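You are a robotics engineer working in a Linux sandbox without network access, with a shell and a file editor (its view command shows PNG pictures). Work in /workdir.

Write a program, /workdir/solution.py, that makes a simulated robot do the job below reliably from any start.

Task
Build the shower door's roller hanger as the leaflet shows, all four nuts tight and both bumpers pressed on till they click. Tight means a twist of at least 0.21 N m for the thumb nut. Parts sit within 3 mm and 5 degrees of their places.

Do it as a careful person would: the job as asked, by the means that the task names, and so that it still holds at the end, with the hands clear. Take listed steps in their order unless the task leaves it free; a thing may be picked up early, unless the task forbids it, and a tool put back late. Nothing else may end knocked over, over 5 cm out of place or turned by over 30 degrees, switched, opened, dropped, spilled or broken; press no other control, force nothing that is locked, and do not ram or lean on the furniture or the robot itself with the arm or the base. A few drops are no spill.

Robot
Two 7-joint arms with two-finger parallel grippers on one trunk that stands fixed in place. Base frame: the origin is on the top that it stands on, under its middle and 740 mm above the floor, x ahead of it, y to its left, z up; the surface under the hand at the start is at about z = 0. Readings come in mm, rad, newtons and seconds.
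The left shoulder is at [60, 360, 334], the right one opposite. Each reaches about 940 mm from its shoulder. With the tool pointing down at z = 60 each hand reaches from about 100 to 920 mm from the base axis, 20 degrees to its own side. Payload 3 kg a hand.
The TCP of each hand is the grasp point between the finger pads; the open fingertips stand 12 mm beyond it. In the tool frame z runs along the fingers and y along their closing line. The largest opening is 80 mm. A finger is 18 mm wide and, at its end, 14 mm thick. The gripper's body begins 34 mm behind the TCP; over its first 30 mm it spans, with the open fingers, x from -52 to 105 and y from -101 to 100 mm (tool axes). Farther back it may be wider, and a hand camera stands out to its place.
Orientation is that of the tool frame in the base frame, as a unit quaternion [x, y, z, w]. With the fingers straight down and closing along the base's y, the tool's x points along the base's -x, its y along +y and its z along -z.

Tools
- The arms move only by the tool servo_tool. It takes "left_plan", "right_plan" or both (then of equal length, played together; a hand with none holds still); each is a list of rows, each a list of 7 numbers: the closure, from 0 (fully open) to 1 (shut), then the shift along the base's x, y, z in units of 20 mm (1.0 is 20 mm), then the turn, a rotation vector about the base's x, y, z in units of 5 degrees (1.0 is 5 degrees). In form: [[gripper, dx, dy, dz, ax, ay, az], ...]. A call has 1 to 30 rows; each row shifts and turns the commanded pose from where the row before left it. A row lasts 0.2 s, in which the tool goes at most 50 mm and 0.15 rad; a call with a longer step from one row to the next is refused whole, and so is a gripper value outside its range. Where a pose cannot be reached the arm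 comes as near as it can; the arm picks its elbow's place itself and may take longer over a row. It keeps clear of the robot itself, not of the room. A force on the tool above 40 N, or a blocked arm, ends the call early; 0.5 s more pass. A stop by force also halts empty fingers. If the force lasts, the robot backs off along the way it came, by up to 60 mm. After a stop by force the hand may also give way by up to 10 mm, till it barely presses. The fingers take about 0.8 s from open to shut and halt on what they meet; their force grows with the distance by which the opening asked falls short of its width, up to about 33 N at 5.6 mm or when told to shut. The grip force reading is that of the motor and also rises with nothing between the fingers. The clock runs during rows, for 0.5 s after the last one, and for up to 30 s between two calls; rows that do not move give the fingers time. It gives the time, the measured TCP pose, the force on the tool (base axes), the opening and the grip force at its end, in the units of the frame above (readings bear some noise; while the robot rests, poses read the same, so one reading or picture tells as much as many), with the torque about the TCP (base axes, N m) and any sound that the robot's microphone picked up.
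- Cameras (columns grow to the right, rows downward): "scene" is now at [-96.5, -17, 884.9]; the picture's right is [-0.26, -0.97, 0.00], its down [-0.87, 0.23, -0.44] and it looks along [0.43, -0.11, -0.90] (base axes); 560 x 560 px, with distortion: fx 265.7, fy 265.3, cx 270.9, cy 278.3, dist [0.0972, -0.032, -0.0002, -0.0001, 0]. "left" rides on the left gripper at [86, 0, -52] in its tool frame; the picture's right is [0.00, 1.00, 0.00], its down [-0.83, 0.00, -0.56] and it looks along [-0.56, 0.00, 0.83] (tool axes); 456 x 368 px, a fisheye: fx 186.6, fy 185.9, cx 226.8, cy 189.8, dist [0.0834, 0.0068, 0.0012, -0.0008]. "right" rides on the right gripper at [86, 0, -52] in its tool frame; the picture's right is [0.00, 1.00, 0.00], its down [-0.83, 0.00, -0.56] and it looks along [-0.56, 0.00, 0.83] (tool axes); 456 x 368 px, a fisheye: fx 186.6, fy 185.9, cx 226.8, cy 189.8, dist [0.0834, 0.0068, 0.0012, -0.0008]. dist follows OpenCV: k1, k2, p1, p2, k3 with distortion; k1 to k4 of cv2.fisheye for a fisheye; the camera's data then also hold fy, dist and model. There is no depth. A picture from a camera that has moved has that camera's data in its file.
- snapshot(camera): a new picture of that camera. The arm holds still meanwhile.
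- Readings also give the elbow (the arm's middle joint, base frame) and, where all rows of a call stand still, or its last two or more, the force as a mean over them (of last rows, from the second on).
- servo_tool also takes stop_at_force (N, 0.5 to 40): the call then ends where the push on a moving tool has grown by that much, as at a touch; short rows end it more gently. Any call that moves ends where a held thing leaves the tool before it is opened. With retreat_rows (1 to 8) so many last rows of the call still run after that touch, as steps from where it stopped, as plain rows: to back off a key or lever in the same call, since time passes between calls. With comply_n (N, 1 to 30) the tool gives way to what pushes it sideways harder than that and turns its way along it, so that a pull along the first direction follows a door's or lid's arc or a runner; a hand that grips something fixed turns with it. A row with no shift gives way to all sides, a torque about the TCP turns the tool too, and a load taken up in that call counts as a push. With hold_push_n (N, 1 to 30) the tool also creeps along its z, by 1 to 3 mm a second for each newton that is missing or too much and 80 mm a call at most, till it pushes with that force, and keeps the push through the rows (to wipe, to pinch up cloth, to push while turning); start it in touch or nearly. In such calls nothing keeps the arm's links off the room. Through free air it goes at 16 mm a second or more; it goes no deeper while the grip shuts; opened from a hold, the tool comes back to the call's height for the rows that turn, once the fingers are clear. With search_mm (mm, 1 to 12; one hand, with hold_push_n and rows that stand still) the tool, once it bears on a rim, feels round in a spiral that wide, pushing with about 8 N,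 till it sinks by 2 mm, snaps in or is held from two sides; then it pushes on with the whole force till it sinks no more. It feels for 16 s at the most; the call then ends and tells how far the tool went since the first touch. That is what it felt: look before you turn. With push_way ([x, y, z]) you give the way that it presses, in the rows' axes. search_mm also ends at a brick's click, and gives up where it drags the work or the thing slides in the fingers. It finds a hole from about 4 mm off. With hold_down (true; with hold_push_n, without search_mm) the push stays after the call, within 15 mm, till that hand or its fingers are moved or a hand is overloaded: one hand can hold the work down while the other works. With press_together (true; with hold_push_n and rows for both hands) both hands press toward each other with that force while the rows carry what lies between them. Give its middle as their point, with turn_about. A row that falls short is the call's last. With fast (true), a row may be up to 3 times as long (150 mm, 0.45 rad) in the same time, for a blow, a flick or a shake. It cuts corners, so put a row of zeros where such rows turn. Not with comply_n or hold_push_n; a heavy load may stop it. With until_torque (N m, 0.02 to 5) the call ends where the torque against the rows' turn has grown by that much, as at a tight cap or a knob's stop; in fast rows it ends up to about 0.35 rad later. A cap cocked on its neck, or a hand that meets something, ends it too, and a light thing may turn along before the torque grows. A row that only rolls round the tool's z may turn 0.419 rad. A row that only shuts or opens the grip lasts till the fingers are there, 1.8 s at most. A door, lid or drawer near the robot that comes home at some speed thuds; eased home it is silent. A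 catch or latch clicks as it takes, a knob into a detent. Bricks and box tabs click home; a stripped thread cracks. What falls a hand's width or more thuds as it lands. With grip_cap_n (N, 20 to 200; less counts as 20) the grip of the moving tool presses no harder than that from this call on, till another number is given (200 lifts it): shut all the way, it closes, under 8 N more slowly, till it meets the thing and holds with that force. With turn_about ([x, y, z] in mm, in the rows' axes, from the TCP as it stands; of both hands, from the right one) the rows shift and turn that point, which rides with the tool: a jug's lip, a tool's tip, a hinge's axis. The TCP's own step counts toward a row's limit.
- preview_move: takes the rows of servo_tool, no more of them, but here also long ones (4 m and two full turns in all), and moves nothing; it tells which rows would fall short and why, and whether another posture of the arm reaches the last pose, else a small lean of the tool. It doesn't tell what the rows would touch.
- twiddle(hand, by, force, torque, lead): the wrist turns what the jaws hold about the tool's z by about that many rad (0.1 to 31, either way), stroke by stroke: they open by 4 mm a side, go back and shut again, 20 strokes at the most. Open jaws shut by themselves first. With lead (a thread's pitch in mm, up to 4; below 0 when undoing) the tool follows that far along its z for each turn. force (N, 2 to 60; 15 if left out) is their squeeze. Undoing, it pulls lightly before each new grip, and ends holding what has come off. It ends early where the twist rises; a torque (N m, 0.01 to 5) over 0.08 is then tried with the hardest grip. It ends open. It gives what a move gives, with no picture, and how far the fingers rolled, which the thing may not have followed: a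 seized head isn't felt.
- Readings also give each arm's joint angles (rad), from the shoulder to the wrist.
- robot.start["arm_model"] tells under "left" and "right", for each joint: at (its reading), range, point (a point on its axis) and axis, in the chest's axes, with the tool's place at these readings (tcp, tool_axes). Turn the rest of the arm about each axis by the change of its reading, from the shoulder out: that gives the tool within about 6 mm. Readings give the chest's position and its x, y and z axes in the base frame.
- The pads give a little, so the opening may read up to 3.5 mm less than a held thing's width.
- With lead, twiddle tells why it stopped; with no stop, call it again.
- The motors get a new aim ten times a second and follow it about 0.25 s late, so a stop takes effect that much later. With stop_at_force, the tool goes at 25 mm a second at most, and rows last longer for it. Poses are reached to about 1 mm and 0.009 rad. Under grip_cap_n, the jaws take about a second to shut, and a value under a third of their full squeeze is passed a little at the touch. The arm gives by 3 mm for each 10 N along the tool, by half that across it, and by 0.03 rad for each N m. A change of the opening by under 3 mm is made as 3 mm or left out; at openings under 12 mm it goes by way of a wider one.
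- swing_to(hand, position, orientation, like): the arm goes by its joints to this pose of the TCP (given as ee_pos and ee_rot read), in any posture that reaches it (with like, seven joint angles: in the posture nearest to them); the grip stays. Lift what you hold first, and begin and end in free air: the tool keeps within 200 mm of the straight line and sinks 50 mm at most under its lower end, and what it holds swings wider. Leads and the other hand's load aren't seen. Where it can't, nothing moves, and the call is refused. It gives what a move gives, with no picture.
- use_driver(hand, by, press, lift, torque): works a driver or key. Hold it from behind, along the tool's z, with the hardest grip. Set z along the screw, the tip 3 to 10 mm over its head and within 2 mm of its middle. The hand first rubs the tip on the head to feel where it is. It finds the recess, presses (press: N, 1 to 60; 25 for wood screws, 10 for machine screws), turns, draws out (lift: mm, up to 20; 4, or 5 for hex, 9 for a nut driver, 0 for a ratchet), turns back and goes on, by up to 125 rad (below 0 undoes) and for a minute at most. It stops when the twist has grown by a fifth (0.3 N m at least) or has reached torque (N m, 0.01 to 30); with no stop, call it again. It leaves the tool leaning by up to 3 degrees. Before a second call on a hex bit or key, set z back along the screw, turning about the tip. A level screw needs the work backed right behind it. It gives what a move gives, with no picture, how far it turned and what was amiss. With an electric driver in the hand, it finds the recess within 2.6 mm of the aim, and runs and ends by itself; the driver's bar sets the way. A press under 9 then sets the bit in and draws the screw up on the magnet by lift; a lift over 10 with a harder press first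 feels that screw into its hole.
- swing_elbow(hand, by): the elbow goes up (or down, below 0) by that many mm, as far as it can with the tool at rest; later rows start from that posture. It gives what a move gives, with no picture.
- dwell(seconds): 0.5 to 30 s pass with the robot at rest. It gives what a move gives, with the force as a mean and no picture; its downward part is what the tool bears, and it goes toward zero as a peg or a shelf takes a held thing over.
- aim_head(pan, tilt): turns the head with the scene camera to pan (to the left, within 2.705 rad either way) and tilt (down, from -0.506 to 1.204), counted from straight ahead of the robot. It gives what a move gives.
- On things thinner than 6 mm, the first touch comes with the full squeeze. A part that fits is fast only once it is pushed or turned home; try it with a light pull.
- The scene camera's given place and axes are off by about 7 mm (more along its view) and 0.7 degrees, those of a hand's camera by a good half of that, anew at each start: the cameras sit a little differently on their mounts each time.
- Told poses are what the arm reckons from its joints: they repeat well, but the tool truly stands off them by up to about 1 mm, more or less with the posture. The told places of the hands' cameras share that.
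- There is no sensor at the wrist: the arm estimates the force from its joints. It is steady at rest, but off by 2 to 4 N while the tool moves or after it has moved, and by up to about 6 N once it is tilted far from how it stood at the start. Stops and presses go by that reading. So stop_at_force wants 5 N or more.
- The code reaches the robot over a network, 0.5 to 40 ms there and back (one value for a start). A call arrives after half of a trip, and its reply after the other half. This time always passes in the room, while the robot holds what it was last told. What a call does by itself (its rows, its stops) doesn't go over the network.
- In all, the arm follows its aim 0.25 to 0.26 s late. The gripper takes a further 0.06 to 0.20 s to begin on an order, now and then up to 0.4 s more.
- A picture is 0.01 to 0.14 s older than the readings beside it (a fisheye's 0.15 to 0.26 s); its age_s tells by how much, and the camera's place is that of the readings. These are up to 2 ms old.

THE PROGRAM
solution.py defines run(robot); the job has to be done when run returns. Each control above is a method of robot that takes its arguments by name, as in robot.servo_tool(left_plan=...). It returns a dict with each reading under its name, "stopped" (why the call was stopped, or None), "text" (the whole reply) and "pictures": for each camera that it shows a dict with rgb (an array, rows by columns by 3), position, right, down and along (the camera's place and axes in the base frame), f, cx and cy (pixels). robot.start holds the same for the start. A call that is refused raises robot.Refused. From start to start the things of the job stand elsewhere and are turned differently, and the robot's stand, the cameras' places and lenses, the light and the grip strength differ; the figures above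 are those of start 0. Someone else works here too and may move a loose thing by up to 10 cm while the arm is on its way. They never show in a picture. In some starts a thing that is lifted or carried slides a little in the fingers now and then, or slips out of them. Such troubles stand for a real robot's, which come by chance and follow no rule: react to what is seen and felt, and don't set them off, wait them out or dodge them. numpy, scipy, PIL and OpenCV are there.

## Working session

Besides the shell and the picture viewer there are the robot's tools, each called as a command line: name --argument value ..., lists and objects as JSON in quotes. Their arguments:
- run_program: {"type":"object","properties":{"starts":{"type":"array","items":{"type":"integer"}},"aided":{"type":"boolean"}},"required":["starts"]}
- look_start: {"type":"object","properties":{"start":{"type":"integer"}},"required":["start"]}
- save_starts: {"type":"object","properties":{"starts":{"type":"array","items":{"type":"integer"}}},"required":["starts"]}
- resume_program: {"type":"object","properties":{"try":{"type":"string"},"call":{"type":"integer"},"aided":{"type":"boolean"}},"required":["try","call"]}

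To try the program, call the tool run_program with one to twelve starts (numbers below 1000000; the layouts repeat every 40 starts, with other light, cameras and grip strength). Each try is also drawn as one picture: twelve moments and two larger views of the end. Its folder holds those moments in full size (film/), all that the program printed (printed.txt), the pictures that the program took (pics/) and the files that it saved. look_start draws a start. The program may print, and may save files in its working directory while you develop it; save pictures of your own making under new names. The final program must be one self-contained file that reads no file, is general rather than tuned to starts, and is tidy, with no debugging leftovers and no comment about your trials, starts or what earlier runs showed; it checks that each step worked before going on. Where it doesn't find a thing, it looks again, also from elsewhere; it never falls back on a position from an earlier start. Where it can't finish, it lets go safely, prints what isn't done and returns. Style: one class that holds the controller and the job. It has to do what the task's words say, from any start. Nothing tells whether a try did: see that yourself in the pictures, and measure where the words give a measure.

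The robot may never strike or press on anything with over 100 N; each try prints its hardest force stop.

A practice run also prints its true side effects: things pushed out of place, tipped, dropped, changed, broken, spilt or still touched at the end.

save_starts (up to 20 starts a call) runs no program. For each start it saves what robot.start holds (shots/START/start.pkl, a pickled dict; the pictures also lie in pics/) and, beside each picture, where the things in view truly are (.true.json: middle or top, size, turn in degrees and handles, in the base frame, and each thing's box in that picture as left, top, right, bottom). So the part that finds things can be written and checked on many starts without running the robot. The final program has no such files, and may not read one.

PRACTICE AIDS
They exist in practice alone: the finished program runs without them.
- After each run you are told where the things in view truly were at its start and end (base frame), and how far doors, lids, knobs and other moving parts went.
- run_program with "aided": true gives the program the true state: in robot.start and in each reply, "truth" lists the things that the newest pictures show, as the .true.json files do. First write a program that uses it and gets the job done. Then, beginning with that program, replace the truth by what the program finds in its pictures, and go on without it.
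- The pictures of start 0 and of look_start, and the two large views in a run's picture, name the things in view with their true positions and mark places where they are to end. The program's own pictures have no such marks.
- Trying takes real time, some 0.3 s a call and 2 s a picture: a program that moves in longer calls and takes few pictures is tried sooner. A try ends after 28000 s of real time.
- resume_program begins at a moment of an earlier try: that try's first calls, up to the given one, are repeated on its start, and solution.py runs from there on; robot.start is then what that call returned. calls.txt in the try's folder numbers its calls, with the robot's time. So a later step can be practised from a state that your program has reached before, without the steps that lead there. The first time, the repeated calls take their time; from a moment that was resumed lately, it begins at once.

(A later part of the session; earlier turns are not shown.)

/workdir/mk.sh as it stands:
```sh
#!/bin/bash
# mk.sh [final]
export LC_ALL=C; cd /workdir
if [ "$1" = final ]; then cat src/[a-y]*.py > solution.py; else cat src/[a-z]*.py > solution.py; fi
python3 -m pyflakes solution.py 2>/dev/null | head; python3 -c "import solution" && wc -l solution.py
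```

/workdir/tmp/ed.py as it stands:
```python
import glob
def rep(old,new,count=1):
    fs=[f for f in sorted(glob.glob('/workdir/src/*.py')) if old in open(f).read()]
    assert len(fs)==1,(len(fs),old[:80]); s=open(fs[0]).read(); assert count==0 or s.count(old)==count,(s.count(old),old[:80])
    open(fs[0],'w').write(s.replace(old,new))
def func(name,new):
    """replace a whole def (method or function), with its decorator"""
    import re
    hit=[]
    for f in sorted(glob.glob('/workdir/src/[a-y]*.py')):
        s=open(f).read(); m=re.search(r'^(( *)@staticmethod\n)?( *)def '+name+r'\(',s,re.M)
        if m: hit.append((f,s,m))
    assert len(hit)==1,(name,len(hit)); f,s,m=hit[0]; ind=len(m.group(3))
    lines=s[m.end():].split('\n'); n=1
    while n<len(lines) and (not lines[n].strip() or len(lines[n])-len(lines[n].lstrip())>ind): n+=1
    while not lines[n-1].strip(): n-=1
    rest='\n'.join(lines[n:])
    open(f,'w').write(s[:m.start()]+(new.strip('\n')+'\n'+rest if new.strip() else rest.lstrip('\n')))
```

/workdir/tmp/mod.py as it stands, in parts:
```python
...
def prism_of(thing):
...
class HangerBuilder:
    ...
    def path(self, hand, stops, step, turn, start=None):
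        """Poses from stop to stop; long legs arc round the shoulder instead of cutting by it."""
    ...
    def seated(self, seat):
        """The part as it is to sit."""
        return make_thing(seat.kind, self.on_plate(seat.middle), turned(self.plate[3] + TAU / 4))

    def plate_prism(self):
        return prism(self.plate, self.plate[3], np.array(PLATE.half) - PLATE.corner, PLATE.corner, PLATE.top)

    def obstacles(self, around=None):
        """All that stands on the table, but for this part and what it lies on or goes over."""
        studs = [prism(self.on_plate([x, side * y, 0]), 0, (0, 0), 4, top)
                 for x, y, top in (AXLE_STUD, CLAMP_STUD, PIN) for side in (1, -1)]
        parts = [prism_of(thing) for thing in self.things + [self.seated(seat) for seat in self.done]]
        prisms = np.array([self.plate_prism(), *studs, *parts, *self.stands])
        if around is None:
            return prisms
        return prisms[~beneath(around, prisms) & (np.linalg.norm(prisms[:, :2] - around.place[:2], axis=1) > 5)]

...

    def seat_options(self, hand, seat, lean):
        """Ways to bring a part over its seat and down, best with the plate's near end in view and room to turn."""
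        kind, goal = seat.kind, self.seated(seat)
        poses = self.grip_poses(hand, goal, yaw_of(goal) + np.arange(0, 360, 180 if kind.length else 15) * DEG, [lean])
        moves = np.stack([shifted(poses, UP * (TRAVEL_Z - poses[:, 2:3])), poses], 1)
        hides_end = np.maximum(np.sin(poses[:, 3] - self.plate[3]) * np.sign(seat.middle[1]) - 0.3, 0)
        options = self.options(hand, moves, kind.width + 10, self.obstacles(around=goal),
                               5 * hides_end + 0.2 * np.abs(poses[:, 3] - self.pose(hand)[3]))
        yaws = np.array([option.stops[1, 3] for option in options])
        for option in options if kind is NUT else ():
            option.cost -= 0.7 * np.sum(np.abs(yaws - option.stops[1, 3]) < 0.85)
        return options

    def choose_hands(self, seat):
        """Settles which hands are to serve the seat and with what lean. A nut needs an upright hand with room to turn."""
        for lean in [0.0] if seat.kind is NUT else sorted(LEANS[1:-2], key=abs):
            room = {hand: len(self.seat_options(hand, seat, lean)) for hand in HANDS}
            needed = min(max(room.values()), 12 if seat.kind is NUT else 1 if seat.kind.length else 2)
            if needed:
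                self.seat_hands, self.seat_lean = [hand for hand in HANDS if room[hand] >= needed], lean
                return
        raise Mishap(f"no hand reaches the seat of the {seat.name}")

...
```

```bash
cd /workdir && cat > tmp/e33.py <<'EOF'
import sys; sys.path.insert(0,'tmp')
from ed import *
rep('''    def obstacles(self, around=None):
        """All that stands on the table, but for this part and what it lies on or goes over."""''','''    def obstacles(self, around=None, without=None):
        """All that stands on the table, but for this part, what it lies on or goes over, and loose parts of this kind."""''')
rep('''        parts = [prism_of(thing) for thing in self.things + [self.seated(seat) for seat in self.done]]
        prisms = np.array([self.plate_prism(), *studs, *parts, *self.stands])''','''        parts = [thing for thing in self.things if thing.kind is not without] + [self.seated(seat) for seat in self.done]
        prisms = np.array([self.plate_prism(), *studs, *map(prism_of, parts), *self.stands])''')
rep('def seat_options(self, hand, seat, lean):','def seat_options(self, hand, seat, lean, without=None):')
rep('self.obstacles(around=goal),','self.obstacles(goal, without),')
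rep('len(self.seat_options(hand, seat, lean))','len(self.seat_options(hand, seat, lean, without=seat.kind))')
EOF
python3 tmp/e33.py && ./mk.sh && cd tmp && python3 t_ask.py
```

```text
1832 solution.py
1 right [320.3   51.83  21.2    1.55   0.  ] 45.40816055262742 3.3584735973672535 29.408160552627425
7 [200.   80.   10.8] [200.    80.    13.2    1.05   0.  ] 4.247345477024955 0.3361819480000001
1 right [319.32  51.41  25.18   1.56   0.  ] 24.730048841098736 3.358719972809343 8.730048841098736
60 [200.    80.    17.04] [200.    80.    17.04   1.05   0.  ] 115.40958743606768 1.1468734420000004
```

run_program --starts '[34,3,20,7]' --aided true

```text
start 34: the program ran to its end; ended at 798 s after 641 calls; force stops 2, the hardest at 45 N; side effects: none; picture: runs/026_start34/film.png
truly, at the start (base frame, mm): gasket strip middle [339.0, -255.0, 14.0], turned -83.0 degrees; clamp bar middle [409.0, -246.0, 15.0], turned -83.0 degrees; axle bush middle [596.0, 308.0, 10.0], turned -119.0 degrees; door roller middle [177.0, 62.0, 8.0], turned 32.0 degrees; thick washer middle [468.0, 316.0, 21.0], turned -83.0 degrees; pane sleeve middle [265.0, 449.0, 5.0], turned 78.0 degrees; axle bush middle [311.0, 211.0, 10.0], turned 94.0 degrees; door roller middle [197.0, 253.0, 8.0], turned 179.0 degrees; thick washer middle [475.0, 256.0, 21.0], turned -83.0 degrees; pane sleeve middle [274.0, 257.0, 5.0], turned 84.0 degrees; thumb nut middle [528.0, 69.0, 6.0], turned 87.0 degrees; thumb nut middle [423.0, 162.0, 6.0], turned 1.0 degrees; end bumper middle [465.0, -108.0, 9.0], turned 12.0 degrees; thumb nut middle [186.0, -238.0, 6.0], turned 75.0 degrees; thumb nut middle [487.0, -43.0, 6.0], turned 23.0 degrees; end bumper middle [151.0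, -25.0, 9.0], turned -100.0 degrees
truly, at the end (base frame, mm): gasket strip middle [361.0, -312.0, 14.0], turned -51.0 degrees; clamp bar middle [410.0, -260.0, 15.0], turned -56.0 degrees; axle bush middle [295.0, -228.0, 20.0], turned -140.0 degrees; door roller middle [207.0, -119.0, 21.0], turned 56.0 degrees; thick washer middle [208.0, -119.0, 33.0], turned 144.0 degrees; pane sleeve middle [265.0, 449.0, 5.0], turned 78.0 degrees; door roller middle [296.0, -228.0, 21.0], turned 134.0 degrees; thick washer middle [289.0, -189.0, 10.0], turned -20.0 degrees; pane sleeve middle [274.0, 257.0, 5.0], turned 84.0 degrees; thumb nut middle [528.0, 69.0, 6.0], turned 87.0 degrees; thumb nut middle [423.0, 162.0, 6.0], turned 1.0 degrees; end bumper middle [465.0, -108.0, 9.0], turned 12.0 degrees; thumb nut middle [186.0, -238.0, 6.0], turned 75.0 degrees; thumb nut middle [487.0, -43.0, 6.0], turned 23.0 degrees; end bumper middle [151.0, -25.0, 9.0], turned -100.0 degrees
Trouble: the fingers did not close on the washer.
Trouble: the fingers did not close on the washer.
Trouble: the left arm was stopped on its way.
Trouble: the left arm was stopped on its way.
Trouble: the washer slipped out of the fingers.
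Trouble: the fingers do not get down round the washer.
Trouble: the fingers do not get down round the washer.
Trouble: the fingers do not get down round the washer.
Trouble: the fingers do not get down round the washer.
Trouble: the washer is not where it was seen.
Trouble: the fingers do not get down round the washer.
Giving up: a step failed again and again. Not done: right washer (axle stud), left nut (axle stud), right nut (axle stud), gasket (clamp studs), left sleeve (clamp studs), right sleeve (clamp studs), clamp bar (clamp studs), left nut (clamp studs), right nut (clamp studs), left bumper, right bumper.
t 798.0 calls 641 previews 117 looks 111 cpu 104

start 3: the program ran to its end; ended at 1308 s after 1206 calls; force stops 0; side effects: none; picture: runs/026_start3/film.png
truly, at the start (base frame, mm): gasket strip middle [344.0, -148.0, 14.0], turned -118.0 degrees; clamp bar middle [406.0, -181.0, 15.0], turned -118.0 degrees; axle bush middle [383.0, 274.0, 10.0], turned 143.0 degrees; door roller middle [75.0, 85.0, 8.0], turned 134.0 degrees; thick washer middle [264.0, 388.0, 21.0], turned -58.0 degrees; pane sleeve middle [413.0, 498.0, 5.0], turned -76.0 degrees; axle bush middle [170.0, 136.0, 10.0], turned -73.0 degrees; door roller middle [317.0, 573.0, 8.0], turned 54.0 degrees; thick washer middle [295.0, 337.0, 21.0], turned -58.0 degrees; pane sleeve middle [202.0, 248.0, 5.0], turned 145.0 degrees; thumb nut middle [254.0, -90.0, 6.0], turned -7.0 degrees; thumb nut middle [156.0, 29.0, 6.0], turned -71.0 degrees; end bumper middle [449.0, -77.0, 9.0], turned -94.0 degrees; thumb nut middle [261.0, -242.0, 6.0], turned 71.0 degrees; thumb nut middle [396.0, 50.0, 6.0], turned -119.0 degrees; end bumper middle [120.0, -68.0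, 9.0], turned -96.0 degrees
truly, at the end (base frame, mm): gasket strip middle [344.0, -148.0, 14.0], turned -118.0 degrees; clamp bar middle [406.0, -181.0, 15.0], turned -118.0 degrees; axle bush middle [437.0, 261.0, 10.0], turned -74.0 degrees; door roller middle [75.0, 85.0, 8.0], turned 134.0 degrees; thick washer middle [264.0, 388.0, 21.0], turned -58.0 degrees; pane sleeve middle [413.0, 498.0, 5.0], turned -76.0 degrees; axle bush middle [306.0, 170.0, 18.0], turned -1.0 degrees; door roller middle [317.0, 573.0, 8.0], turned 54.0 degrees; thick washer middle [295.0, 337.0, 21.0], turned -58.0 degrees; pane sleeve middle [202.0, 248.0, 5.0], turned 145.0 degrees; thumb nut middle [254.0, -90.0, 6.0], turned -7.0 degrees; thumb nut middle [156.0, 29.0, 6.0], turned -71.0 degrees; end bumper middle [449.0, -77.0, 9.0], turned -94.0 degrees; thumb nut middle [261.0, -242.0, 6.0], turned 71.0 degrees; thumb nut middle [408.0, -14.0, 6.0], turned -109.0 degrees; end bumper middle [120.0, -68.0, 9.0], turned -96.0 degrees
Trouble: the bush slipped out of the fingers.
Trouble: the bush slipped out of the fingers.
Trouble: the bush cannot be taken upright.
Trouble: the bush slipped out of the fingers.
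Trouble: the bush slipped out of the fingers.
Trouble: the bush slipped out of the fingers.
Trouble: the bush cannot be taken upright.
Trouble: the bush cannot be taken upright.
Trouble: the bush cannot be taken upright.
Trouble: the bush slipped out of the fingers.
Giving up: a step failed again and again. Not done: right bush (axle stud), left roller (axle stud), right roller (axle stud), left washer (axle stud), right washer (axle stud), left nut (axle stud), right nut (axle stud), gasket (clamp studs), left sleeve (clamp studs), right sleeve (clamp studs), clamp bar (clamp studs), left nut (clamp studs), right nut (clamp studs), left bumper, right bumper.
t 1307.9 calls 1206 previews 139 looks 179 cpu 130

start 20: the program ran to its end; ended at 992 s after 748 calls; force stops 0; side effects: none; picture: runs/026_start20/film.png
truly, at the start (base frame, mm): gasket strip middle [342.0, -439.0, 14.0], turned -96.0 degrees; clamp bar middle [412.0, -446.0, 15.0], turned -96.0 degrees; axle bush middle [286.0, 132.0, 10.0], turned -30.0 degrees; door roller middle [121.0, 162.0, 8.0], turned 36.0 degrees; thick washer middle [443.0, 137.0, 21.0], turned -118.0 degrees; axle bush middle [301.0, 353.0, 10.0], turned -81.0 degrees; door roller middle [307.0, 43.0, 8.0], turned -165.0 degrees; thick washer middle [414.0, 84.0, 21.0], turned -118.0 degrees; pane sleeve middle [127.0, -35.0, 5.0], turned 135.0 degrees; thumb nut middle [428.0, -145.0, 6.0], turned 31.0 degrees; thumb nut middle [433.0, -40.0, 6.0], turned -27.0 degrees; end bumper middle [415.0, -289.0, 9.0], turned 24.0 degrees; thumb nut middle [297.0, -316.0, 6.0], turned 84.0 degrees; thumb nut middle [160.0, -241.0, 6.0], turned 70.0 degrees; end bumper middle [501.0, -392.0, 9.0],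 turned 37.0 degrees; leaflet middle [616.0, -61.0, 133.0], turned -82.0 degrees
truly, at the end (base frame, mm): gasket strip middle [342.0, -439.0, 14.0], turned -96.0 degrees; clamp bar middle [412.0, -446.0, 15.0], turned -96.0 degrees; door roller middle [355.0, -220.0, 19.0], turned 43.0 degrees; thick washer middle [424.0, 126.0, 11.0], turned -117.0 degrees; door roller middle [356.0, -79.0, 19.0], turned -148.0 degrees; thick washer middle [363.0, -118.0, 11.0], turned 139.0 degrees; pane sleeve middle [127.0, -35.0, 5.0], turned 135.0 degrees; thumb nut middle [428.0, -145.0, 6.0], turned 31.0 degrees; thumb nut middle [433.0, -40.0, 6.0], turned -27.0 degrees; end bumper middle [415.0, -289.0, 9.0], turned 24.0 degrees; thumb nut middle [297.0, -316.0, 6.0], turned 84.0 degrees; thumb nut middle [160.0, -241.0, 6.0], turned 70.0 degrees; end bumper middle [501.0, -392.0, 9.0], turned 37.0 degrees
Trouble: the washer slipped out of the fingers.
Trouble: the fingers do not get down round the washer.
Trouble: the fingers did not close on the washer.
Trouble: the fingers did not close on the washer.
Trouble: the washer is not where it was seen.
Trouble: the fingers do not get down round the washer.
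Trouble: the fingers did not close on the washer.
Trouble: the fingers did not close on the washer.
Trouble: the washer is not where it was seen.
Giving up: a step failed again and again. Not done: left washer (axle stud), right washer (axle stud), left nut (axle stud), right nut (axle stud), gasket (clamp studs), left sleeve (clamp studs), right sleeve (clamp studs), clamp bar (clamp studs), left nut (clamp studs), right nut (clamp studs), left bumper, right bumper.
t 991.6 calls 748 previews 150 looks 137 cpu 123

start 7: the program ran to its end; ended at 3066 s after 1959 calls; force stops 0; side effects: none; picture: runs/026_start7/film.png
truly, at the start (base frame, mm): gasket strip middle [301.0, -252.0, 14.0], turned -116.0 degrees; clamp bar middle [364.0, -282.0, 15.0], turned -116.0 degrees; axle bush middle [383.0, 231.0, 10.0], turned 94.0 degrees; door roller middle [208.0, 240.0, 8.0], turned 73.0 degrees; thick washer middle [477.0, 292.0, 21.0], turned -66.0 degrees; pane sleeve middle [168.0, 115.0, 5.0], turned 43.0 degrees; axle bush middle [469.0, 382.0, 10.0], turned 58.0 degrees; door roller middle [447.0, 95.0, 8.0], turned 35.0 degrees; thick washer middle [502.0, 237.0, 21.0], turned -66.0 degrees; pane sleeve middle [421.0, 311.0, 5.0], turned 32.0 degrees; thumb nut middle [451.0, 6.0, 6.0], turned 77.0 degrees; thumb nut middle [510.0, -155.0, 6.0], turned 120.0 degrees; end bumper middle [194.0, -190.0, 9.0], turned -177.0 degrees; thumb nut middle [140.0, -227.0, 6.0], turned 163.0 degrees; thumb nut middle [522.0, -63.0, 6.0], turned -81.0 degrees; end bumper middle [83.0, -213.0, 9.0], turned -42.0 degrees
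truly, at the end (base frame, mm): gasket strip middle [294.0, 49.0, 10.0], turned 90.0 degrees; clamp bar middle [294.0, 50.0, 25.0], turned 89.0 degrees; door roller middle [354.0, -20.0, 19.0], turned 96.0 degrees; thick washer middle [354.0, 120.0, 30.0], turned -113.0 degrees; door roller middle [355.0, 120.0, 19.0], turned 83.0 degrees; thick washer middle [353.0, -20.0, 30.0], turned 74.0 degrees; thumb nut middle [354.0, 120.0, 39.0], turned 0.0 degrees; thumb nut middle [353.0, -20.0, 39.0], turned -144.0 degrees; end bumper middle [194.0, -190.0, 9.0], turned -177.0 degrees; thumb nut middle [295.0, 6.0, 34.0], turned 38.0 degrees; thumb nut middle [295.0, 95.0, 34.0], turned -70.0 degrees; end bumper middle [83.0, -213.0, 9.0], turned -42.0 degrees
Trouble: the bush slipped out of the fingers.
Trouble: the fingers did not close on the washer.
Trouble: the right nut (clamp studs) does not tighten.
Trouble: the right nut (clamp studs) does not tighten.
Trouble: the right nut (clamp studs) does not tighten.
Trouble: the right nut (clamp studs) does not tighten.
Trouble: the right nut (clamp studs) does not tighten.
Trouble: the right nut (clamp studs) does not tighten.
Trouble: the right nut (clamp studs) does not tighten.
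Trouble: the right nut (clamp studs) does not tighten.
Trouble: the right nut (clamp studs) does not tighten.
Giving up: a step failed again and again. Not done: right nut (clamp studs), left bumper, right bumper.
t 3066.4 calls 1959 previews 174 looks 158 cpu 220
```

```bash
cd /workdir && for s in 34 20; do echo "#### $s"; grep -v " map \|preview\|lower\|push\|stroke\|hold \|in hand\|swing\|on stud\|  width" runs/026_start$s/log.txt | cut -c1-190 | awk '/===== left washer/{f=1} f||/INSPECT|free fit|INJECT/' | head -70; done
```

```text
#### 34
251 #179 free fit roller [367.96  51.96  15.91] [-0.    0.01 -1.  ] 0.68
251 #179 INSPECT v28-30 roller true on plate [38.  4. 16.] tilt 0 err 1.32 ('plain', '0', 0.7)
336 #241 INSPECT v39-39 roller true on plate [101. -38.   8.] tilt 180 err 0.62 ('plain', '0', 0.75)
358 #260 ===== left washer (axle stud)
362 #264 seize right washer [475.22 256.15  20.5 ] axis [0. 0. 1.] score 0.62 yaw/lean [135.   0.]
376 #277 TESTDROP washer [ 42.39 -32.97  89.38]
378 #279 MISHAP test drop
380 #281 ===== left washer (axle stud)
394 #297 free fit washer [367.45  96.74  12.63] [ 0.2  -0.49 -0.85] 0.51
394 #297 INSPECT v46-48 washer true on plate [ 43. -33.  11.] tilt 0 err 0.56 ('plain', '0', 0.47)
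408 #303 seize right washer [367.45  96.74  12.63] axis [ 0.2  -0.49 -0.85] score 0.51 yaw/lean [112.18   0.  ]
415 #309 MISHAP the fingers did not close on the washer
419 #312 ===== left washer (axle stud)
425 #320 INSPECT v50-51 washer true on plate [ 43. -30.  11.] tilt 0 err 310.43 ('plain', '0', 0.63)
441 #327 seize left washer [467.88 316.2   20.5 ] axis [0. 0. 1.] score 0.57 yaw/lean [75.  0.]
462 #344 ===== right washer (axle stud)
476 #360 free fit washer [346.97 186.38  17.33] [-0.02  0.84 -0.54] 0.44
485 #362 seize left washer [346.97 186.38  17.33] axis [-0.02  0.84 -0.54] score 0.44 yaw/lean [-88.45  15.  ]
490 #366 MISHAP the fingers did not close on the washer
492 #368 ===== right washer (axle stud)
503 #380 free fit washer [354.71 124.25  33.76] [-0.18  0.38  0.91] 0.46
503 #380 INSPECT v59-61 washer true on plate [ 44. -35.  11.] tilt 0 err 108.26 ('askew', '25', 0.46)
511 #382 seize left washer [354.71 124.25  33.76] axis [-0.18  0.38  0.91] score 0.46 yaw/lean [-50.34  15.  ]
518 #389 set_down
524 #394 STOPPED servo_tool stopped in row 2 (left hand): the force on the tool passed its limit at 45 N (the readings are from  t 525.5 [204.2, -125.9, 50.8] [0.3, -0.2, -0.7] [235.3, 140.1
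526 #394 MISHAP the left arm was stopped on its way
527 #395 ===== right washer (axle stud)
527 #395 set_down
530 #400 STOPPED servo_tool stopped in row 2 (left hand): the force on the tool passed its limit at 40 N (the readings are from  t 531.7 [205.6, -122.9, 53.9] [1.1, -3.4, -4.3] [246.0, 168.1
532 #400 MISHAP the left arm was stopped on its way
533 #401 ===== right washer (axle stud)
533 #401 set_down
533 #403 STOPPED servo_tool stopped in row 4 (left hand): the held thing left the tool; the commanded pose is now the measured o t 534.5 [227.5, -127.2, 91.8] [0.1, -3.7, 0.6] [242.0, 195.1,
534 #403 MISHAP the washer slipped out of the fingers
536 #404 ===== right washer (axle stud)
538 #408 INSPECT v64-64 washer true on plate [-122. -171.   32.] tilt 6 err 13.51 ('plain', '0', 0.55)
538 #408 INSPECT v64-64 washer true on plate [ -43. -243.   10.] tilt 6 err 109.28 ('plain', '0', 0.55)
547 #416 INSPECT v66-66 washer true on plate [-122. -171.   32.] tilt 6 err 12.73 ('plain', '0', 0.67)
547 #416 INSPECT v66-66 washer true on plate [ -43. -243.   10.] tilt 6 err 102.38 ('plain', '0', 0.67)
553 #424 INSPECT v68-68 washer true on plate [-122. -171.   32.] tilt 6 err 12.75 ('plain', '0', 0.68)
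553 #424 INSPECT v68-68 washer true on plate [ -43. -243.   10.] tilt 6 err 104.69 ('plain', '0', 0.68)
563 #432 INSPECT v70-70 washer true on plate [-122. -171.   32.] tilt 6 err 12.68 ('plain', '0', 0.67)
563 #432 INSPECT v70-70 washer true on plate [ -43. -243.   10.] tilt 6 err 104.07 ('plain', '0', 0.67)
566 #436 seize left washer [ 216.05 -122.28   20.5 ] axis [0. 0. 1.] score 0.42 yaw/lean [-30.   0.]
573 #442 MISHAP the fingers do not get down round the washer
575 #444 ===== right washer (axle stud)
578 #448 INSPECT v72-72 washer true on plate [-122. -171.   32.] tilt 6 err 13.46 ('plain', '0', 0.58)
578 #448 INSPECT v72-72 washer true on plate [ -43. -243.   10.] tilt 6 err 110.63 ('plain', '0', 0.58)
591 #460 INSPECT v75-75 washer true on plate [-122. -171.   32.] tilt 6 err 13.73 ('plain', '0', 0.65)
591 #460 INSPECT v75-75 washer true on plate [ -43. -243.   10.] tilt 6 err 113.13 ('plain', '0', 0.65)
600 #468 INSPECT v77-77 washer true on plate [-122. -171.   32.] tilt 6 err 13.32 ('plain', '0', 0.68)
600 #468 INSPECT v77-77 washer true on plate [ -43. -243.   10.] tilt 6 err 113.08 ('plain', '0', 0.68)
604 #472 seize left washer [ 206.84 -108.18   20.5 ] axis [0. 0. 1.] score 0.42 yaw/lean [-255.    0.]
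610 #478 MISHAP the fingers do not get down round the washer
612 #480 ===== right washer (axle stud)
618 #484 INSPECT v79-79 washer true on plate [-122. -171.   32.] tilt 6 err 13.03 ('plain', '0', 0.64)
618 #484 INSPECT v79-79 washer true on plate [ -43. -243.   10.] tilt 6 err 103.66 ('plain', '0', 0.64)
628 #492 INSPECT v81-81 washer true on plate [-122. -171.   32.] tilt 6 err 13.26 ('plain', '0', 0.64)
628 #492 INSPECT v81-81 washer true on plate [ -43. -243.   10.] tilt 6 err 111.14 ('plain', '0', 0.64)
638 #504 INSPECT v84-84 washer true on plate [-122. -171.   32.] tilt 6 err 12.01 ('plain', '0', 0.75)
638 #504 INSPECT v84-84 washer true on plate [ -43. -243.   10.] tilt 6 err 110.15 ('plain', '0', 0.75)
645 #512 INSPECT v86-86 washer true on plate [-122. -171.   32.] tilt 6 err 13.12 ('plain', '0', 0.65)
645 #512 INSPECT v86-86 washer true on plate [ -43. -243.   10.] tilt 6 err 109.46 ('plain', '0', 0.65)
654 #520 INSPECT v88-88 washer true on plate [-122. -171.   32.] tilt 6 err 13.09 ('plain', '0', 0.67)
654 #520 INSPECT v88-88 washer true on plate [ -43. -243.   10.] tilt 6 err 102.28 ('plain', '0', 0.67)
658 #524 seize left washer [ 216.42 -112.19   20.5 ] axis [0. 0. 1.] score 0.45 yaw/lean [30.  0.]
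663 #527 MISHAP the fingers do not get down round the washer
665 #529 ===== right washer (axle stud)
667 #533 INSPECT v90-90 washer true on plate [-123. -171.   33.] tilt 6 err 13.72 ('plain', '0', 0.71)
667 #533 INSPECT v90-90 washer true on plate [ -43. -243.   10.] tilt 6 err 103.61 ('plain', '0', 0.71)
#### 20
104 #84 free fit bush [361.53 -61.46  18.98] [0.01 0.02 1.  ] 0.54
104 #84 INSPECT v15-17 bush true on plate [32. 88. 18.] tilt 0 err 0.24 ('plain', '0', 0.6)
192 #158 free fit bush [307.18 -93.45  18.86] [-0.01  0.    1.  ] 0.52
192 #158 INSPECT v26-28 bush true on plate [-22.  56.  18.] tilt 0 err 1.31 ('plain', '0', 0.43)
264 #211 free fit roller [ 326.39 -155.5    16.9 ] [-0.02 -0.02 -1.  ] 0.62
264 #211 INSPECT v34-36 roller true on plate [-2. -5. 16.] tilt 180 err 1.07 ('plain', '0', 0.67)
357 #271 free fit roller [ 319.12 -171.48   17.03] [-0.02  0.01 -1.  ] 0.63
357 #271 INSPECT v42-44 roller true on plate [-10. -21.  16.] tilt 180 err 0.6 ('plain', '0', 0.63)
409 #296 ===== left washer (axle stud)
413 #300 seize left washer [413.8   84.32  20.5 ] axis [0. 0. 1.] score 0.58 yaw/lean [0. 0.]
427 #313 TESTDROP washer [30.98 47.69 89.1 ]
430 #315 MISHAP test drop
431 #316 ===== left washer (axle stud)
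440 #328 free fit washer [ 427.16 -145.63   12.5 ] [-0.2   0.12  0.97] 0.5
440 #328 INSPECT v50-52 washer true on plate [34. 32. 11.] tilt 0 err 69.87 ('askew', '13', 0.5)
451 #332 seize left washer [442.58 136.8   20.5 ] axis [0. 0. 1.] score 0.55 yaw/lean [-45.   0.]
458 #339 STOPPED servo_tool stopped in row 4 (left hand): the held thing left the tool; the commanded pose is now the measured o t 459.0 [442.3, 137.6, 89.4] [1.2, 0.6, 0.0] [221.1, 356.9, 6
459 #339 MISHAP the washer slipped out of the fingers
460 #340 ===== left washer (axle stud)
465 #344 INSPECT v54-54 washer true on plate [ 93. 277.  11.] tilt 0 err 10.49 ('plain', '0', 0.52)
475 #352 INSPECT v56-56 washer true on plate [ 93. 277.  11.] tilt 0 err 10.87 ('plain', '0', 0.46)
485 #360 INSPECT v58-58 washer true on plate [ 93. 277.  11.] tilt 0 err 9.12 ('plain', '0', 0.61)
506 #371 seize right washer [427.72 123.49   2.5 ] axis [0. 0. 1.] score 0.52 yaw/lean [-20.47   0.  ]
513 #377 MISHAP the fingers do not get down round the washer
515 #379 ===== left washer (axle stud)
518 #383 INSPECT v61-61 washer true on plate [ 92. 275.  11.] tilt 0 err 10.33 ('plain', '0', 0.47)
526 #391 INSPECT v63-63 washer true on plate [ 92. 275.  11.] tilt 0 err 10.61 ('plain', '0', 0.45)
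533 #399 INSPECT v65-65 washer true on plate [ 92. 275.  11.] tilt 0 err 10.22 ('plain', '0', 0.5)
542 #407 INSPECT v67-67 washer true on plate [ 92. 275.  11.] tilt 0 err 10.95 ('plain', '0', 0.45)
567 #418 INSPECT v69-69 washer true on plate [ 92. 275.  11.] tilt 0 err 10.19 ('plain', '0', 0.5)
574 #426 INSPECT v71-71 washer true on plate [ 92. 275.  11.] tilt 0 err 10.36 ('plain', '0', 0.5)
578 #430 seize left washer [416.03 130.    20.5 ] axis [0. 0. 1.] score 0.41 yaw/lean [-45.   0.]
582 #433 MISHAP the fingers did not close on the washer
585 #435 ===== left washer (axle stud)
588 #439 INSPECT v73-73 washer true on plate [ 92. 275.  11.] tilt 0 err 10.67 ('plain', '0', 0.51)
599 #447 INSPECT v75-75 washer true on plate [ 92. 275.  11.] tilt 0 err 11.54 ('plain', '0', 0.48)
606 #455 INSPECT v77-77 washer true on plate [ 92. 275.  11.] tilt 0 err 10.63 ('plain', '0', 0.52)
623 #462 seize right washer [416.36 130.46  20.5 ] axis [0. 0. 1.] score 0.41 yaw/lean [-45.   0.]
630 #468 MISHAP the fingers did not close on the washer
632 #470 ===== left washer (axle stud)
636 #474 INSPECT v79-79 washer true on plate [ 92. 275.  11.] tilt 0 err 10.78 ('plain', '0', 0.46)
644 #482 INSPECT v81-81 washer true on plate [ 92. 275.  11.] tilt 0 err 10.86 ('plain', '0', 0.44)
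660 #498 INSPECT v84-85 washer true on plate [ 92. 275.  11.] tilt 0 err 11.17 ('plain', '0', 0.48)
667 #506 INSPECT v87-87 washer true on plate [ 92. 275.  11.] tilt 0 err 10.96 ('plain', '0', 0.5)
676 #514 INSPECT v89-89 washer true on plate [ 92. 275.  11.] tilt 0 err 11.15 ('plain', '0', 0.48)
684 #522 INSPECT v91-91 washer true on plate [ 92. 275.  11.] tilt 0 err 10.27 ('plain', '0', 0.53)
708 #533 INSPECT v93-93 washer true on plate [ 92. 275.  11.] tilt 0 err 10.94 ('plain', '0', 0.52)
713 #537 MISHAP the washer is not where it was seen
715 #539 ===== left washer (axle stud)
721 #543 INSPECT v95-95 washer true on plate [ 92. 275.  11.] tilt 0 err 10.06 ('plain', '0', 0.48)
728 #551 INSPECT v97-97 washer true on plate [ 92. 275.  11.] tilt 0 err 11.56 ('plain', '0', 0.47)
736 #559 INSPECT v99-99 washer true on plate [ 92. 275.  11.] tilt 0 err 9.83 ('plain', '0', 0.59)
741 #563 seize left washer [425.44 118.87   2.5 ] axis [0. 0. 1.] score 0.5 yaw/lean [-45.   0.]
747 #569 MISHAP the fingers do not get down round the washer
749 #571 ===== left washer (axle stud)
754 #575 INSPECT v101-101 washer true on plate [ 94. 277.  11.] tilt 0 err 10.04 ('plain', '0', 0.46)
764 #583 INSPECT v103-103 washer true on plate [ 94. 277.  11.] tilt 0 err 10.18 ('plain', '0', 0.53)
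774 #591 INSPECT v105-105 washer true on plate [ 94. 277.  11.] tilt 0 err 10.71 ('plain', '0', 0.5)
788 #599 INSPECT v107-107 washer true on plate [ 94. 277.  11.] tilt 0 err 10.93 ('plain', '0', 0.49)
811 #610 INSPECT v109-109 washer true on plate [ 94. 277.  11.] tilt 0 err 9.13 ('plain', '0', 0.58)
819 #618 INSPECT v111-111 washer true on plate [ 94. 277.  11.] tilt 0 err 10.55 ('plain', '0', 0.47)
823 #622 seize right washer [417.46 130.26  20.5 ] axis [0. 0. 1.] score 0.41 yaw/lean [-45.   0.]
830 #627 MISHAP the fingers did not close on the washer
832 #629 ===== left washer (axle stud)
839 #633 INSPECT v113-113 washer true on plate [ 94. 277.  11.] tilt 0 err 10.46 ('plain', '0', 0.45)
847 #641 INSPECT v115-115 washer true on plate [ 94. 277.  11.] tilt 0 err 10.97 ('plain', '0', 0.45)
854 #649 INSPECT v117-117 washer true on plate [ 94. 277.  11.] tilt 0 err 10.34 ('plain', '0', 0.46)
881 #661 INSPECT v119-119 washer true on plate [ 94. 277.  11.] tilt 0 err 10.45 ('plain', '0', 0.46)
884 #665 seize left washer [415.39 128.47  20.5 ] axis [0. 0. 1.] score 0.44 yaw/lean [-15.   0.]
889 #668 MISHAP the fingers did not close on the washer
```

```bash
cd /workdir && echo "#### 3"; grep -v " map \|preview\|lower\|push\|stroke\|hold \|swing\|on stud" runs/026_start3/log.txt | cut -c1-170 | awk '/TESTDROP/{f=1} f' | head -60
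```

```text
#### 3
120 #82 TESTDROP bush [-11.76  39.75  90.03]
122 #84 MISHAP test drop
124 #85 ===== left bush (axle stud)
136 #97 free fit bush [268.69 138.82  18.66] [-0.01  0.02  1.  ] 0.52
136 #97 INSPECT v17-19 bush true on plate [101. 175.  10.] tilt 0 err 1.99 ('plain', '0', 0.48)
136 #97 INSPECT v17-19 bush true on plate [-12.  39.  18.] tilt 0 err 1.39 ('plain', '0', 0.58)
146 #101 seize right bush [268.89 138.89  18.  ] axis [0. 0. 1.] score 0.45 yaw/lean [-15.   0.]
153 #107   width 14.0 [ 0.25 -0.   10.2 ]
153 #108 STOPPED servo_tool stopped in row 4 (right hand): the held thing left the tool; the commanded pose is now the measured  t 154.2 [60.0, 840.0, 300.9] [-2.4, 0.6, 
154 #108 MISHAP the bush slipped out of the fingers
155 #109 ===== left bush (axle stud)
165 #121 free fit bush [267.78 138.51  18.66] [0.02 0.01 1.  ] 0.55
165 #121 INSPECT v21-23 bush true on plate [101. 175.  10.] tilt 0 err 0.78 ('plain', '0', 0.51)
165 #121 INSPECT v21-23 bush true on plate [-13.  38.  18.] tilt 0 err 0.76 ('plain', '0', 0.61)
179 #125 seize right bush [268.56 138.19  18.  ] axis [0. 0. 1.] score 0.55 yaw/lean [165.   0.]
184 #129   width 14.0 [ 0.14  0.   10.  ]
188 #134   v25 face_seat in hand: truth-belief (tool) [-0.39 -0.36  0.1 ] tilt 1
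199 #143 ===== right bush (axle stud)
203 #147 seize right bush [382.97 273.54  10.  ] axis [0. 0. 1.] score 0.45 yaw/lean [120.   0.]
210 #153   width 14.1 [-0.26  0.   11.  ]
216 #158   v28 face_seat in hand: truth-belief (tool) [-0.41 -0.11 -0.1 ] tilt 0
218 #160 TESTDROP bush [57.87 60.   89.47]
220 #162 MISHAP test drop
221 #163 ===== right bush (axle stud)
225 #167 INSPECT v29-29 bush true on plate [110.  74.   9.] tilt 102 err 1.82 ('plain', '102', 0.43)
230 #171 seize right bush [391.15 171.83   9.27] axis [-0.98 -0.08 -0.2 ] score 0.44 yaw/lean [  4.56 -25.  ]
237 #177   width 13.9 [-4.62 -0.    9.44]
239 #178 set_down
244 #182   v31 set_down in hand: truth-belief (tool) [-0.73  0.03  0.05] tilt 91
253 #192 seize right bush [400.02 114.85   9.27] axis [-0.02 -0.98 -0.2 ] score 0.38 yaw/lean [ 88.56 -25.  ]
260 #198   width 13.8 [-4.75  0.    9.76]
261 #199 set_down
265 #203   v34 set_down in hand: truth-belief (tool) [-3.12 -0.19  1.5 ] tilt 91
273 #213 seize right bush [400.36 118.9    9.27] axis [ 0.49 -0.85 -0.2 ] score 0.37 yaw/lean [120. -25.]
281 #219   width 13.8 [-4.16  0.    8.96]
282 #220 set_down
285 #224   v37 set_down in hand: truth-belief (tool) [-2.79  0.15  1.41] tilt 90
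294 #234 seize right bush [402.21 158.26   9.27] axis [ 0.48 -0.86 -0.2 ] score 0.37 yaw/lean [119.04 -25.  ]
300 #240   width 13.8 [-3.75  0.    8.93]
302 #241 set_down
306 #245   v40 set_down in hand: truth-belief (tool) [-3.24  0.36  2.04] tilt 91
306 #246 STOPPED servo_tool stopped in row 2 (right hand): the held thing left the tool; the commanded pose is now the measured  t 307.5 [60.0, 839.9, 300.9] [-3.1, 0.4, 
308 #246 MISHAP the bush slipped out of the fingers
310 #248 ===== right bush (axle stud)
313 #252 INSPECT v41-41 bush true on plate [ 99. -12.   9.] tilt 102 err 0.76 ('plain', '102', 0.41)
316 #256 seize right bush [379.56  85.65   9.27] axis [ 0.5   0.84 -0.2 ] score 0.4 yaw/lean [59.04 42.  ]
321 #259   width 13.8 [ 1.    0.   11.06]
323 #260 set_down
326 #264   v43 set_down in hand: truth-belief (tool) [3.69 0.35 2.1 ] tilt 82
335 #274 seize right bush [401.04  77.9    9.27] axis [-0.02  0.98 -0.2 ] score 0.46 yaw/lean [90.96 42.  ]
343 #280   width 14.1 [ 2.09  0.   10.66]
345 #281 set_down
349 #285   v46 set_down in hand: truth-belief (tool) [6.26 0.42 2.45] tilt 73
358 #295 seize right bush [399.37 121.03   9.27] axis [ 0.87  0.45 -0.2 ] score 0.47 yaw/lean [27.6 42. ]
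364 #299   width 20.2 [ 1.61 -0.   10.64]
366 #300 set_down
369 #304   v49 set_down in hand: truth-belief (tool) [0.47 0.39 1.9 ] tilt 90
378 #314 seize right bush [398.05  78.21   9.27] axis [ 0.86  0.47 -0.2 ] score 0.48 yaw/lean [28.56 42.  ]
385 #319   width 20.2 [ 0.93 -0.   11.05]
386 #320 set_down
```

```bash
cd /workdir && echo "#### 7"; grep "TESTDROP\|INSPECT\|free fit\|INJECT\|MISHAP" runs/026_start7/log.txt | grep -v "test drop" | cut -c1-150 | head -75; grep -n "===== right nut (clamp" runs/026_start7/log.txt | head -4
```

```text
#### 7
122 #82 MISHAP the bush slipped out of the fingers
126 #88 INSPECT v18-18 bush true on plate [ 53. 181.  10.] tilt 0 err 0.73 ('plain', '0', 0.57)
126 #88 INSPECT v18-18 bush true on plate [136. 334.  10.] tilt 0 err 1.08 ('plain', '0', 0.34)
142 #102 TESTDROP bush [ -8.63 -26.61  88.9 ]
155 #117 free fit bush [319.25  23.52  18.83] [ 0.01 -0.01  1.  ] 0.56
155 #117 INSPECT v21-23 bush true on plate [ -9. -26.  18.] tilt 0 err 0.54 ('plain', '0', 0.57)
240 #179 TESTDROP roller [-28.89 -52.12  90.35]
254 #194 free fit roller [323.44 -40.8   16.99] [ 0.    0.01 -1.  ] 0.58
254 #194 INSPECT v32-34 roller true on plate [ -6. -91.  16.] tilt 180 err 0.65 ('plain', '0', 0.59)
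325 #234 TESTDROP roller [-40.52   9.44  90.15]
338 #249 free fit roller [290.21  58.51  16.79] [ 0.01  0.01 -1.  ] 0.63
338 #249 INSPECT v40-42 roller true on plate [-41.   9.  16.] tilt 0 err 0.66 ('plain', '0', 0.67)
394 #286 TESTDROP washer [-18.99  34.67  89.46]
403 #297 INSPECT v48-49 washer true on plate [-16. -10.  11.] tilt 0 err 300.52 ('plain', '0', 0.77)
461 #344 free fit washer [334.4  181.3   14.77] [-0.01 -0.76  0.66] 0.47
487 #355 MISHAP the fingers did not close on the washer
501 #369 free fit washer [311.2   40.06  11.02] [ 0.01 -0.03  1.  ] 0.54
501 #369 INSPECT v57-59 washer true on plate [-16. -10.  11.] tilt 0 err 1.8 ('askew', '2', 0.54)
545 #404 TESTDROP washer [ -13.17 -119.23   90.02]
558 #419 free fit washer [315.73 -75.92   7.67] [-0.02 -0.49  0.87] 0.59
558 #419 INSPECT v64-66 washer true on plate [ -13. -126.    8.] tilt 26 err 0.43 ('askew', '29', 0.59)
639 #481 TESTDROP nut [-19.66  98.24  89.99]
654 #496 free fit nut [310.92 147.36  19.62] [-0.36  0.14 -0.92] 0.59
654 #496 INSPECT v74-76 nut true on plate [-18.  97.  19.] tilt 24 err 1.3 ('askew', '157', 0.59)
703 #522 INSPECT v79-79 nut true on plate [-130.  -11.    6.] tilt 0 err 0.93 ('plain', '0', 0.65)
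837 #607 TESTDROP nut [ 31.97 112.69  89.82]
852 #622 free fit nut [362.16 161.31  13.76] [0.05 0.05 1.  ] 0.51
852 #622 INSPECT v85-87 nut true on plate [ 32. 114.  14.] tilt 0 err 1.9 ('askew', '4', 0.51)
1020 #723 TESTDROP gasket [-30.68 -20.53  90.34]
1034 #739 free fit gasket [297.86  28.73  40.87] [ 0.01  0.01 -1.  ] 0.6
1034 #739 INSPECT v95-97 gasket true on plate [-31. -21.  41.] tilt 0 err 0.33 ('askew', '179', 0.6)
1135 #797 TESTDROP sleeve [-46.42  63.39  90.71]
1149 #813 free fit sleeve [283.   113.1   17.56] [-0.07  0.   -1.  ] 0.63
1149 #813 INSPECT v105-107 sleeve true on plate [-161.   65.    5.] tilt 0 err 0.48 ('plain', '0', 0.71)
1149 #813 INSPECT v105-107 sleeve true on plate [-45.  64.  17.] tilt 0 err 1.15 ('askew', '176', 0.63)
1242 #892 TESTDROP sleeve [45.2  88.84 90.41]
1249 #900 INSPECT v115-115 sleeve true on plate [ 70. 110.   5.] tilt 180 err 1.5 ('plain', '0', 0.7)
1312 #947 TESTDROP clamp bar [-11.77   7.09  89.95]
1326 #963 free fit clamp bar [319.97  58.    26.23] [0.27 0.16 0.95] 0.53
1326 #963 INSPECT v121-123 clamp bar true on plate [-8.  8. 26.] tilt 21 err 1.06 ('askew', '18', 0.53)
1410 #1018 TESTDROP nut [ 34.72 117.62  89.35]
1426 #1034 free fit nut [363.22 164.84  14.61] [-0.03 -0.02 -1.  ] 0.53
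1426 #1034 INSPECT v131-133 nut true on plate [ 35. 116.  14.] tilt 0 err 1.66 ('plain', '0', 0.53)
1462 #1053 free fit nut [363.42 164.9   13.96] [0.08 0.04 1.  ] 0.51
1462 #1053 INSPECT v135-137 nut true on plate [ 35. 116.  14.] tilt 0 err 0.43 ('plain', '0', 0.55)
1636 #1162 TESTDROP nut [-30.03 -43.72  90.35]
1650 #1178 free fit nut [335.58  28.6   14.88] [ 0.01  0.02 -1.  ] 0.57
1650 #1178 INSPECT v146-148 nut true on plate [  7. -20.  14.] tilt 180 err 0.58 ('plain', '0', 0.58)
1822 #1274 MISHAP the right nut (clamp studs) does not tighten
1983 #1363 MISHAP the right nut (clamp studs) does not tighten
2130 #1444 MISHAP the right nut (clamp studs) does not tighten
2297 #1534 MISHAP the right nut (clamp studs) does not tighten
2448 #1617 MISHAP the right nut (clamp studs) does not tighten
2598 #1701 MISHAP the right nut (clamp studs) does not tighten
2751 #1787 MISHAP the right nut (clamp studs) does not tighten
2907 #1871 MISHAP the right nut (clamp studs) does not tighten
3058 #1955 MISHAP the right nut (clamp studs) does not tighten
384:1580 #1121 ===== right nut (clamp studs)
401:1641 #1166 ===== right nut (clamp studs)
437:1825 #1277 ===== right nut (clamp studs)
465:1985 #1365 ===== right nut (clamp studs)
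```

```bash
cd /workdir && sed -n 401,466p runs/026_start7/log.txt | grep -v " map " | cut -c1-170; echo; sed -n 360,383p runs/026_start7/log.txt | grep -v " map " | cut -c1-170
```

```text
1641 #1166 ===== right nut (clamp studs)
1650 #1178 free fit nut [335.58  28.6   14.88] [ 0.01  0.02 -1.  ] 0.57
1650 #1178 INSPECT v146-148 nut true on plate [  7. -20.  14.] tilt 180 err 0.58 ('plain', '0', 0.58)
1662 #1182 seize left nut [337.17  28.77  14.  ] axis [0. 0. 1.] score 0.55 yaw/lean [-22.5   0. ]
1669 #1188   width 26.6 [ 0.12 -0.   10.2 ]
1673 #1193   v150 face_seat in hand: truth-belief (tool) [ 1.14 -0.39  0.6 ] tilt 180
1673 #1193 hold 0.46 0.46
1678 #1198 lower right nut (clamp studs) 0.2 0.0 0.5 11
1681 #1199 stroke 4.0 4.0 5.53 [-0.14  0.02  0.7 ] [-2.7, 1.3, -1.0]
1686 #1203 stroke 2 6.0 5.53 [-0.24  0.12  0.4 ] [1.2, -0.5, 0.8]
1694 #1206 twiddle None 0.59 1 [ 0.66 -0.18  0.3 ]
1698 #1209 stroke 2 8.0 5.53 [0.06 0.12 0.4 ] [0.2, -1.2, 0.4]
1709 #1215 twiddle None 0.59 1 [0.16 0.12 0.2 ]
1713 #1218 stroke 2 10.01 5.53 [-0.34  0.12  0.  ] [-0.3, 0.1, 0.5]
1721 #1221 twiddle None 0.59 1 [-0.34  0.12 -0.3 ]
1725 #1224 stroke 1.99 12.0 5.53 [-0.64  0.52  0.2 ] [-0.2, 1.0, 0.8]
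1733 #1227 twiddle None 0.59 1 [-0.34  0.52  0.3 ]
1737 #1230 stroke 2 14.01 5.53 [-0.04  0.12  0.4 ] [-0.4, -0.3, 0.7]
1745 #1233 twiddle None 0.59 1 [-0.44  0.02  0.2 ]
1749 #1236 stroke 2.0 16.01 5.53 [ 0.16 -0.08 -0.4 ] [-0.5, -0.6, -0.2]
1757 #1239 twiddle None 0.59 1 [-0.34  0.12  0.3 ]
1761 #1242 stroke 2.0 18.01 5.53 [ 0.06  0.22 -0.4 ] [-0.4, -0.2, -0.1]
1769 #1245 twiddle None 0.59 1 [ 0.06  0.42 -0.4 ]
1773 #1248 stroke 2.0 20.01 5.53 [ 0.26  0.12 -0.7 ] [-1.3, 0.1, -0.6]
1781 #1251 twiddle None 0.59 1 [-0.14  0.12 -0.1 ]
1785 #1254 stroke 2 22.01 5.53 [-0.24 -0.18 -0.7 ] [-0.9, 0.4, 0.7]
1796 #1260 twiddle None 0.59 1 [0.36 0.02 0.1 ]
1800 #1263 stroke 2 24.01 5.53 [0.26 0.02 0.2 ] [-0.9, 0.8, 0.4]
1808 #1266 twiddle None 0.59 1 [0.26 0.22 0.5 ]
1812 #1269 stroke 2 26.01 5.53 [-0.04 -0.08  0.  ] [-0.4, 1.5, 0.6]
1820 #1272 twiddle None 0.59 1 [0.16 0.32 0.1 ]
1822 #1274 MISHAP the right nut (clamp studs) does not tighten
1825 #1277 ===== right nut (clamp studs)
1829 #1281 on stud right nut (clamp studs) 0.42 [0. 0. 0.] 1.0
1829 #1281 seize left nut [295.49   4.58  33.77] axis [0. 0. 1.] score 0.0 yaw/lean [-194.81    0.  ]
1833 #1284   width 27.2 [0.11 0.   8.73]
1834 #1285 stroke 0.8 0.81 3.0 [ 0.11  0.32 -1.37] [-0.1, 2.2, 1.0]
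1842 #1292 stroke 2.19 3.0 3.0 [ 0.71 -0.28 -0.07] [-0.4, 0.3, 0.3]
1853 #1298 twiddle None 0.59 1 [-0.09  0.02 -0.17]
1858 #1301 stroke 2 5.01 3.0 [0.01 0.02 0.13] [0.5, 0.8, 1.0]
1866 #1304 twiddle None 0.59 1 [ 0.11  0.12 -0.07]
1870 #1307 stroke 2 7.01 3.0 [ 0.21 -0.08 -0.27] [-0.3, -0.4, 0.4]
1879 #1311 twiddle None 0.59 1 [-0.19  0.02  0.43]
1882 #1314 stroke 2 9.02 3.0 [ 0.01  0.02 -0.07] [1.4, 2.8, 0.5]
1891 #1317 twiddle None 0.59 1 [-0.69 -0.78  0.23]
1895 #1320 stroke 2.0 11.03 3.0 [0.11 0.52 0.03] [2.9, 2.5, 0.8]
1904 #1323 twiddle None 0.59 1 [-0.79  0.22  0.33]
1908 #1326 stroke 2.0 13.03 3.0 [-0.19  0.62 -0.27] [0.0, 4.1, 1.9]
1916 #1329 twiddle None 0.59 1 [-0.69  0.42 -0.17]
1921 #1332 stroke 2 15.04 3.0 [-0.19  0.42 -0.47] [0.3, 3.3, 0.6]
1929 #1335 twiddle None 0.59 1 [-0.39  0.32  0.03]
1933 #1338 stroke 2 17.05 3.0 [-0.19  0.52  0.13] [-0.2, 3.8, 0.8]
1941 #1341 twiddle None 0.59 1 [-0.59  0.32 -0.57]
1945 #1344 stroke 2.0 19.04 3.0 [-0.29  0.42 -0.07] [1.2, -0.1, 0.2]
1953 #1347 twiddle None 0.59 1 [-0.39  0.52 -0.37]
1958 #1350 stroke 2 21.05 3.0 [ 0.01  0.62 -0.47] [-0.2, 0.0, 0.4]
1966 #1353 twiddle None 0.59 1 [-0.29  0.62 -0.67]
1970 #1356 stroke 2 23.05 3.0 [-0.19  0.42 -0.57] [-0.8, 0.1, -0.7]
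1978 #1359 twiddle None 0.59 1 [-0.29  0.52 -0.47]
1983 #1363 MISHAP the right nut (clamp studs) does not tighten
1985 #1365 ===== right nut (clamp studs)
1991 #1369 on stud right nut (clamp studs) 0.4 [ 0.8  0.  -0.5] 1.0

1462 #1053 free fit nut [363.42 164.9   13.96] [0.08 0.04 1.  ] 0.51
1462 #1053 INSPECT v135-137 nut true on plate [ 35. 116.  14.] tilt 0 err 0.43 ('plain', '0', 0.55)
1471 #1057 seize right nut [364.06 165.71  14.  ] axis [0. 0. 1.] score 0.52 yaw/lean [105.   0.]
1478 #1063   width 27.2 [0.97 0.   9.8 ]
1483 #1068   v139 face_seat in hand: truth-belief (tool) [-0.35 -0.14  0.4 ] tilt 0
1483 #1068 hold 0.63 0.64
1486 #1070 lower left nut (clamp studs) 0.2 0.0 7.02 11
1488 #1071 stroke 3.4 3.4 38.28 [ 1.96 -0.95  6.62] [4.3, 0.8, -2.6]
1502 #1081 stroke 4.8 8.21 38.28 [ 1.36 -0.65  5.32] [2.2, 1.4, -1.1]
1510 #1085 stroke 4.8 13.02 38.28 [ 1.56 -0.55  3.62] [3.1, 0.1, -3.0]
1519 #1089 stroke 4.81 17.84 38.28 [ 0.66 -0.25  2.42] [2.2, 1.8, -2.4]
1530 #1096 stroke 4.8 22.65 38.28 [ 1.06 -0.45  2.72] [1.8, 1.8, -3.2]
1538 #1100 stroke 4.8 27.46 38.28 [ 1.86 -0.75  1.52] [2.3, 2.7, -2.4]
1546 #1104 stroke 4.81 32.27 38.28 [ 1.76 -0.35 -0.38] [4.8, 2.4, -2.7]
1558 #1111 stroke 4.8 37.09 38.28 [ 1.46 -0.95 -0.18] [3.9, -0.5, -1.7]
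1563 #1115 stroke 2 39.08 38.28 [ 0.26 -0.55  0.52] [1.4, 1.6, 1.2]
1565 #1118 STOPPED twiddle the twist at the wrist rose to the torque asked for t 1577.5
1578 #1118 twiddle the twist at the wrist rose to the torque asked for 0.04 2 [ 0.06 -0.95  0.22]
1580 #1121 on stud left nut (clamp studs) 0.43 [ 0.8  0.8 -1. ] 1.0
```

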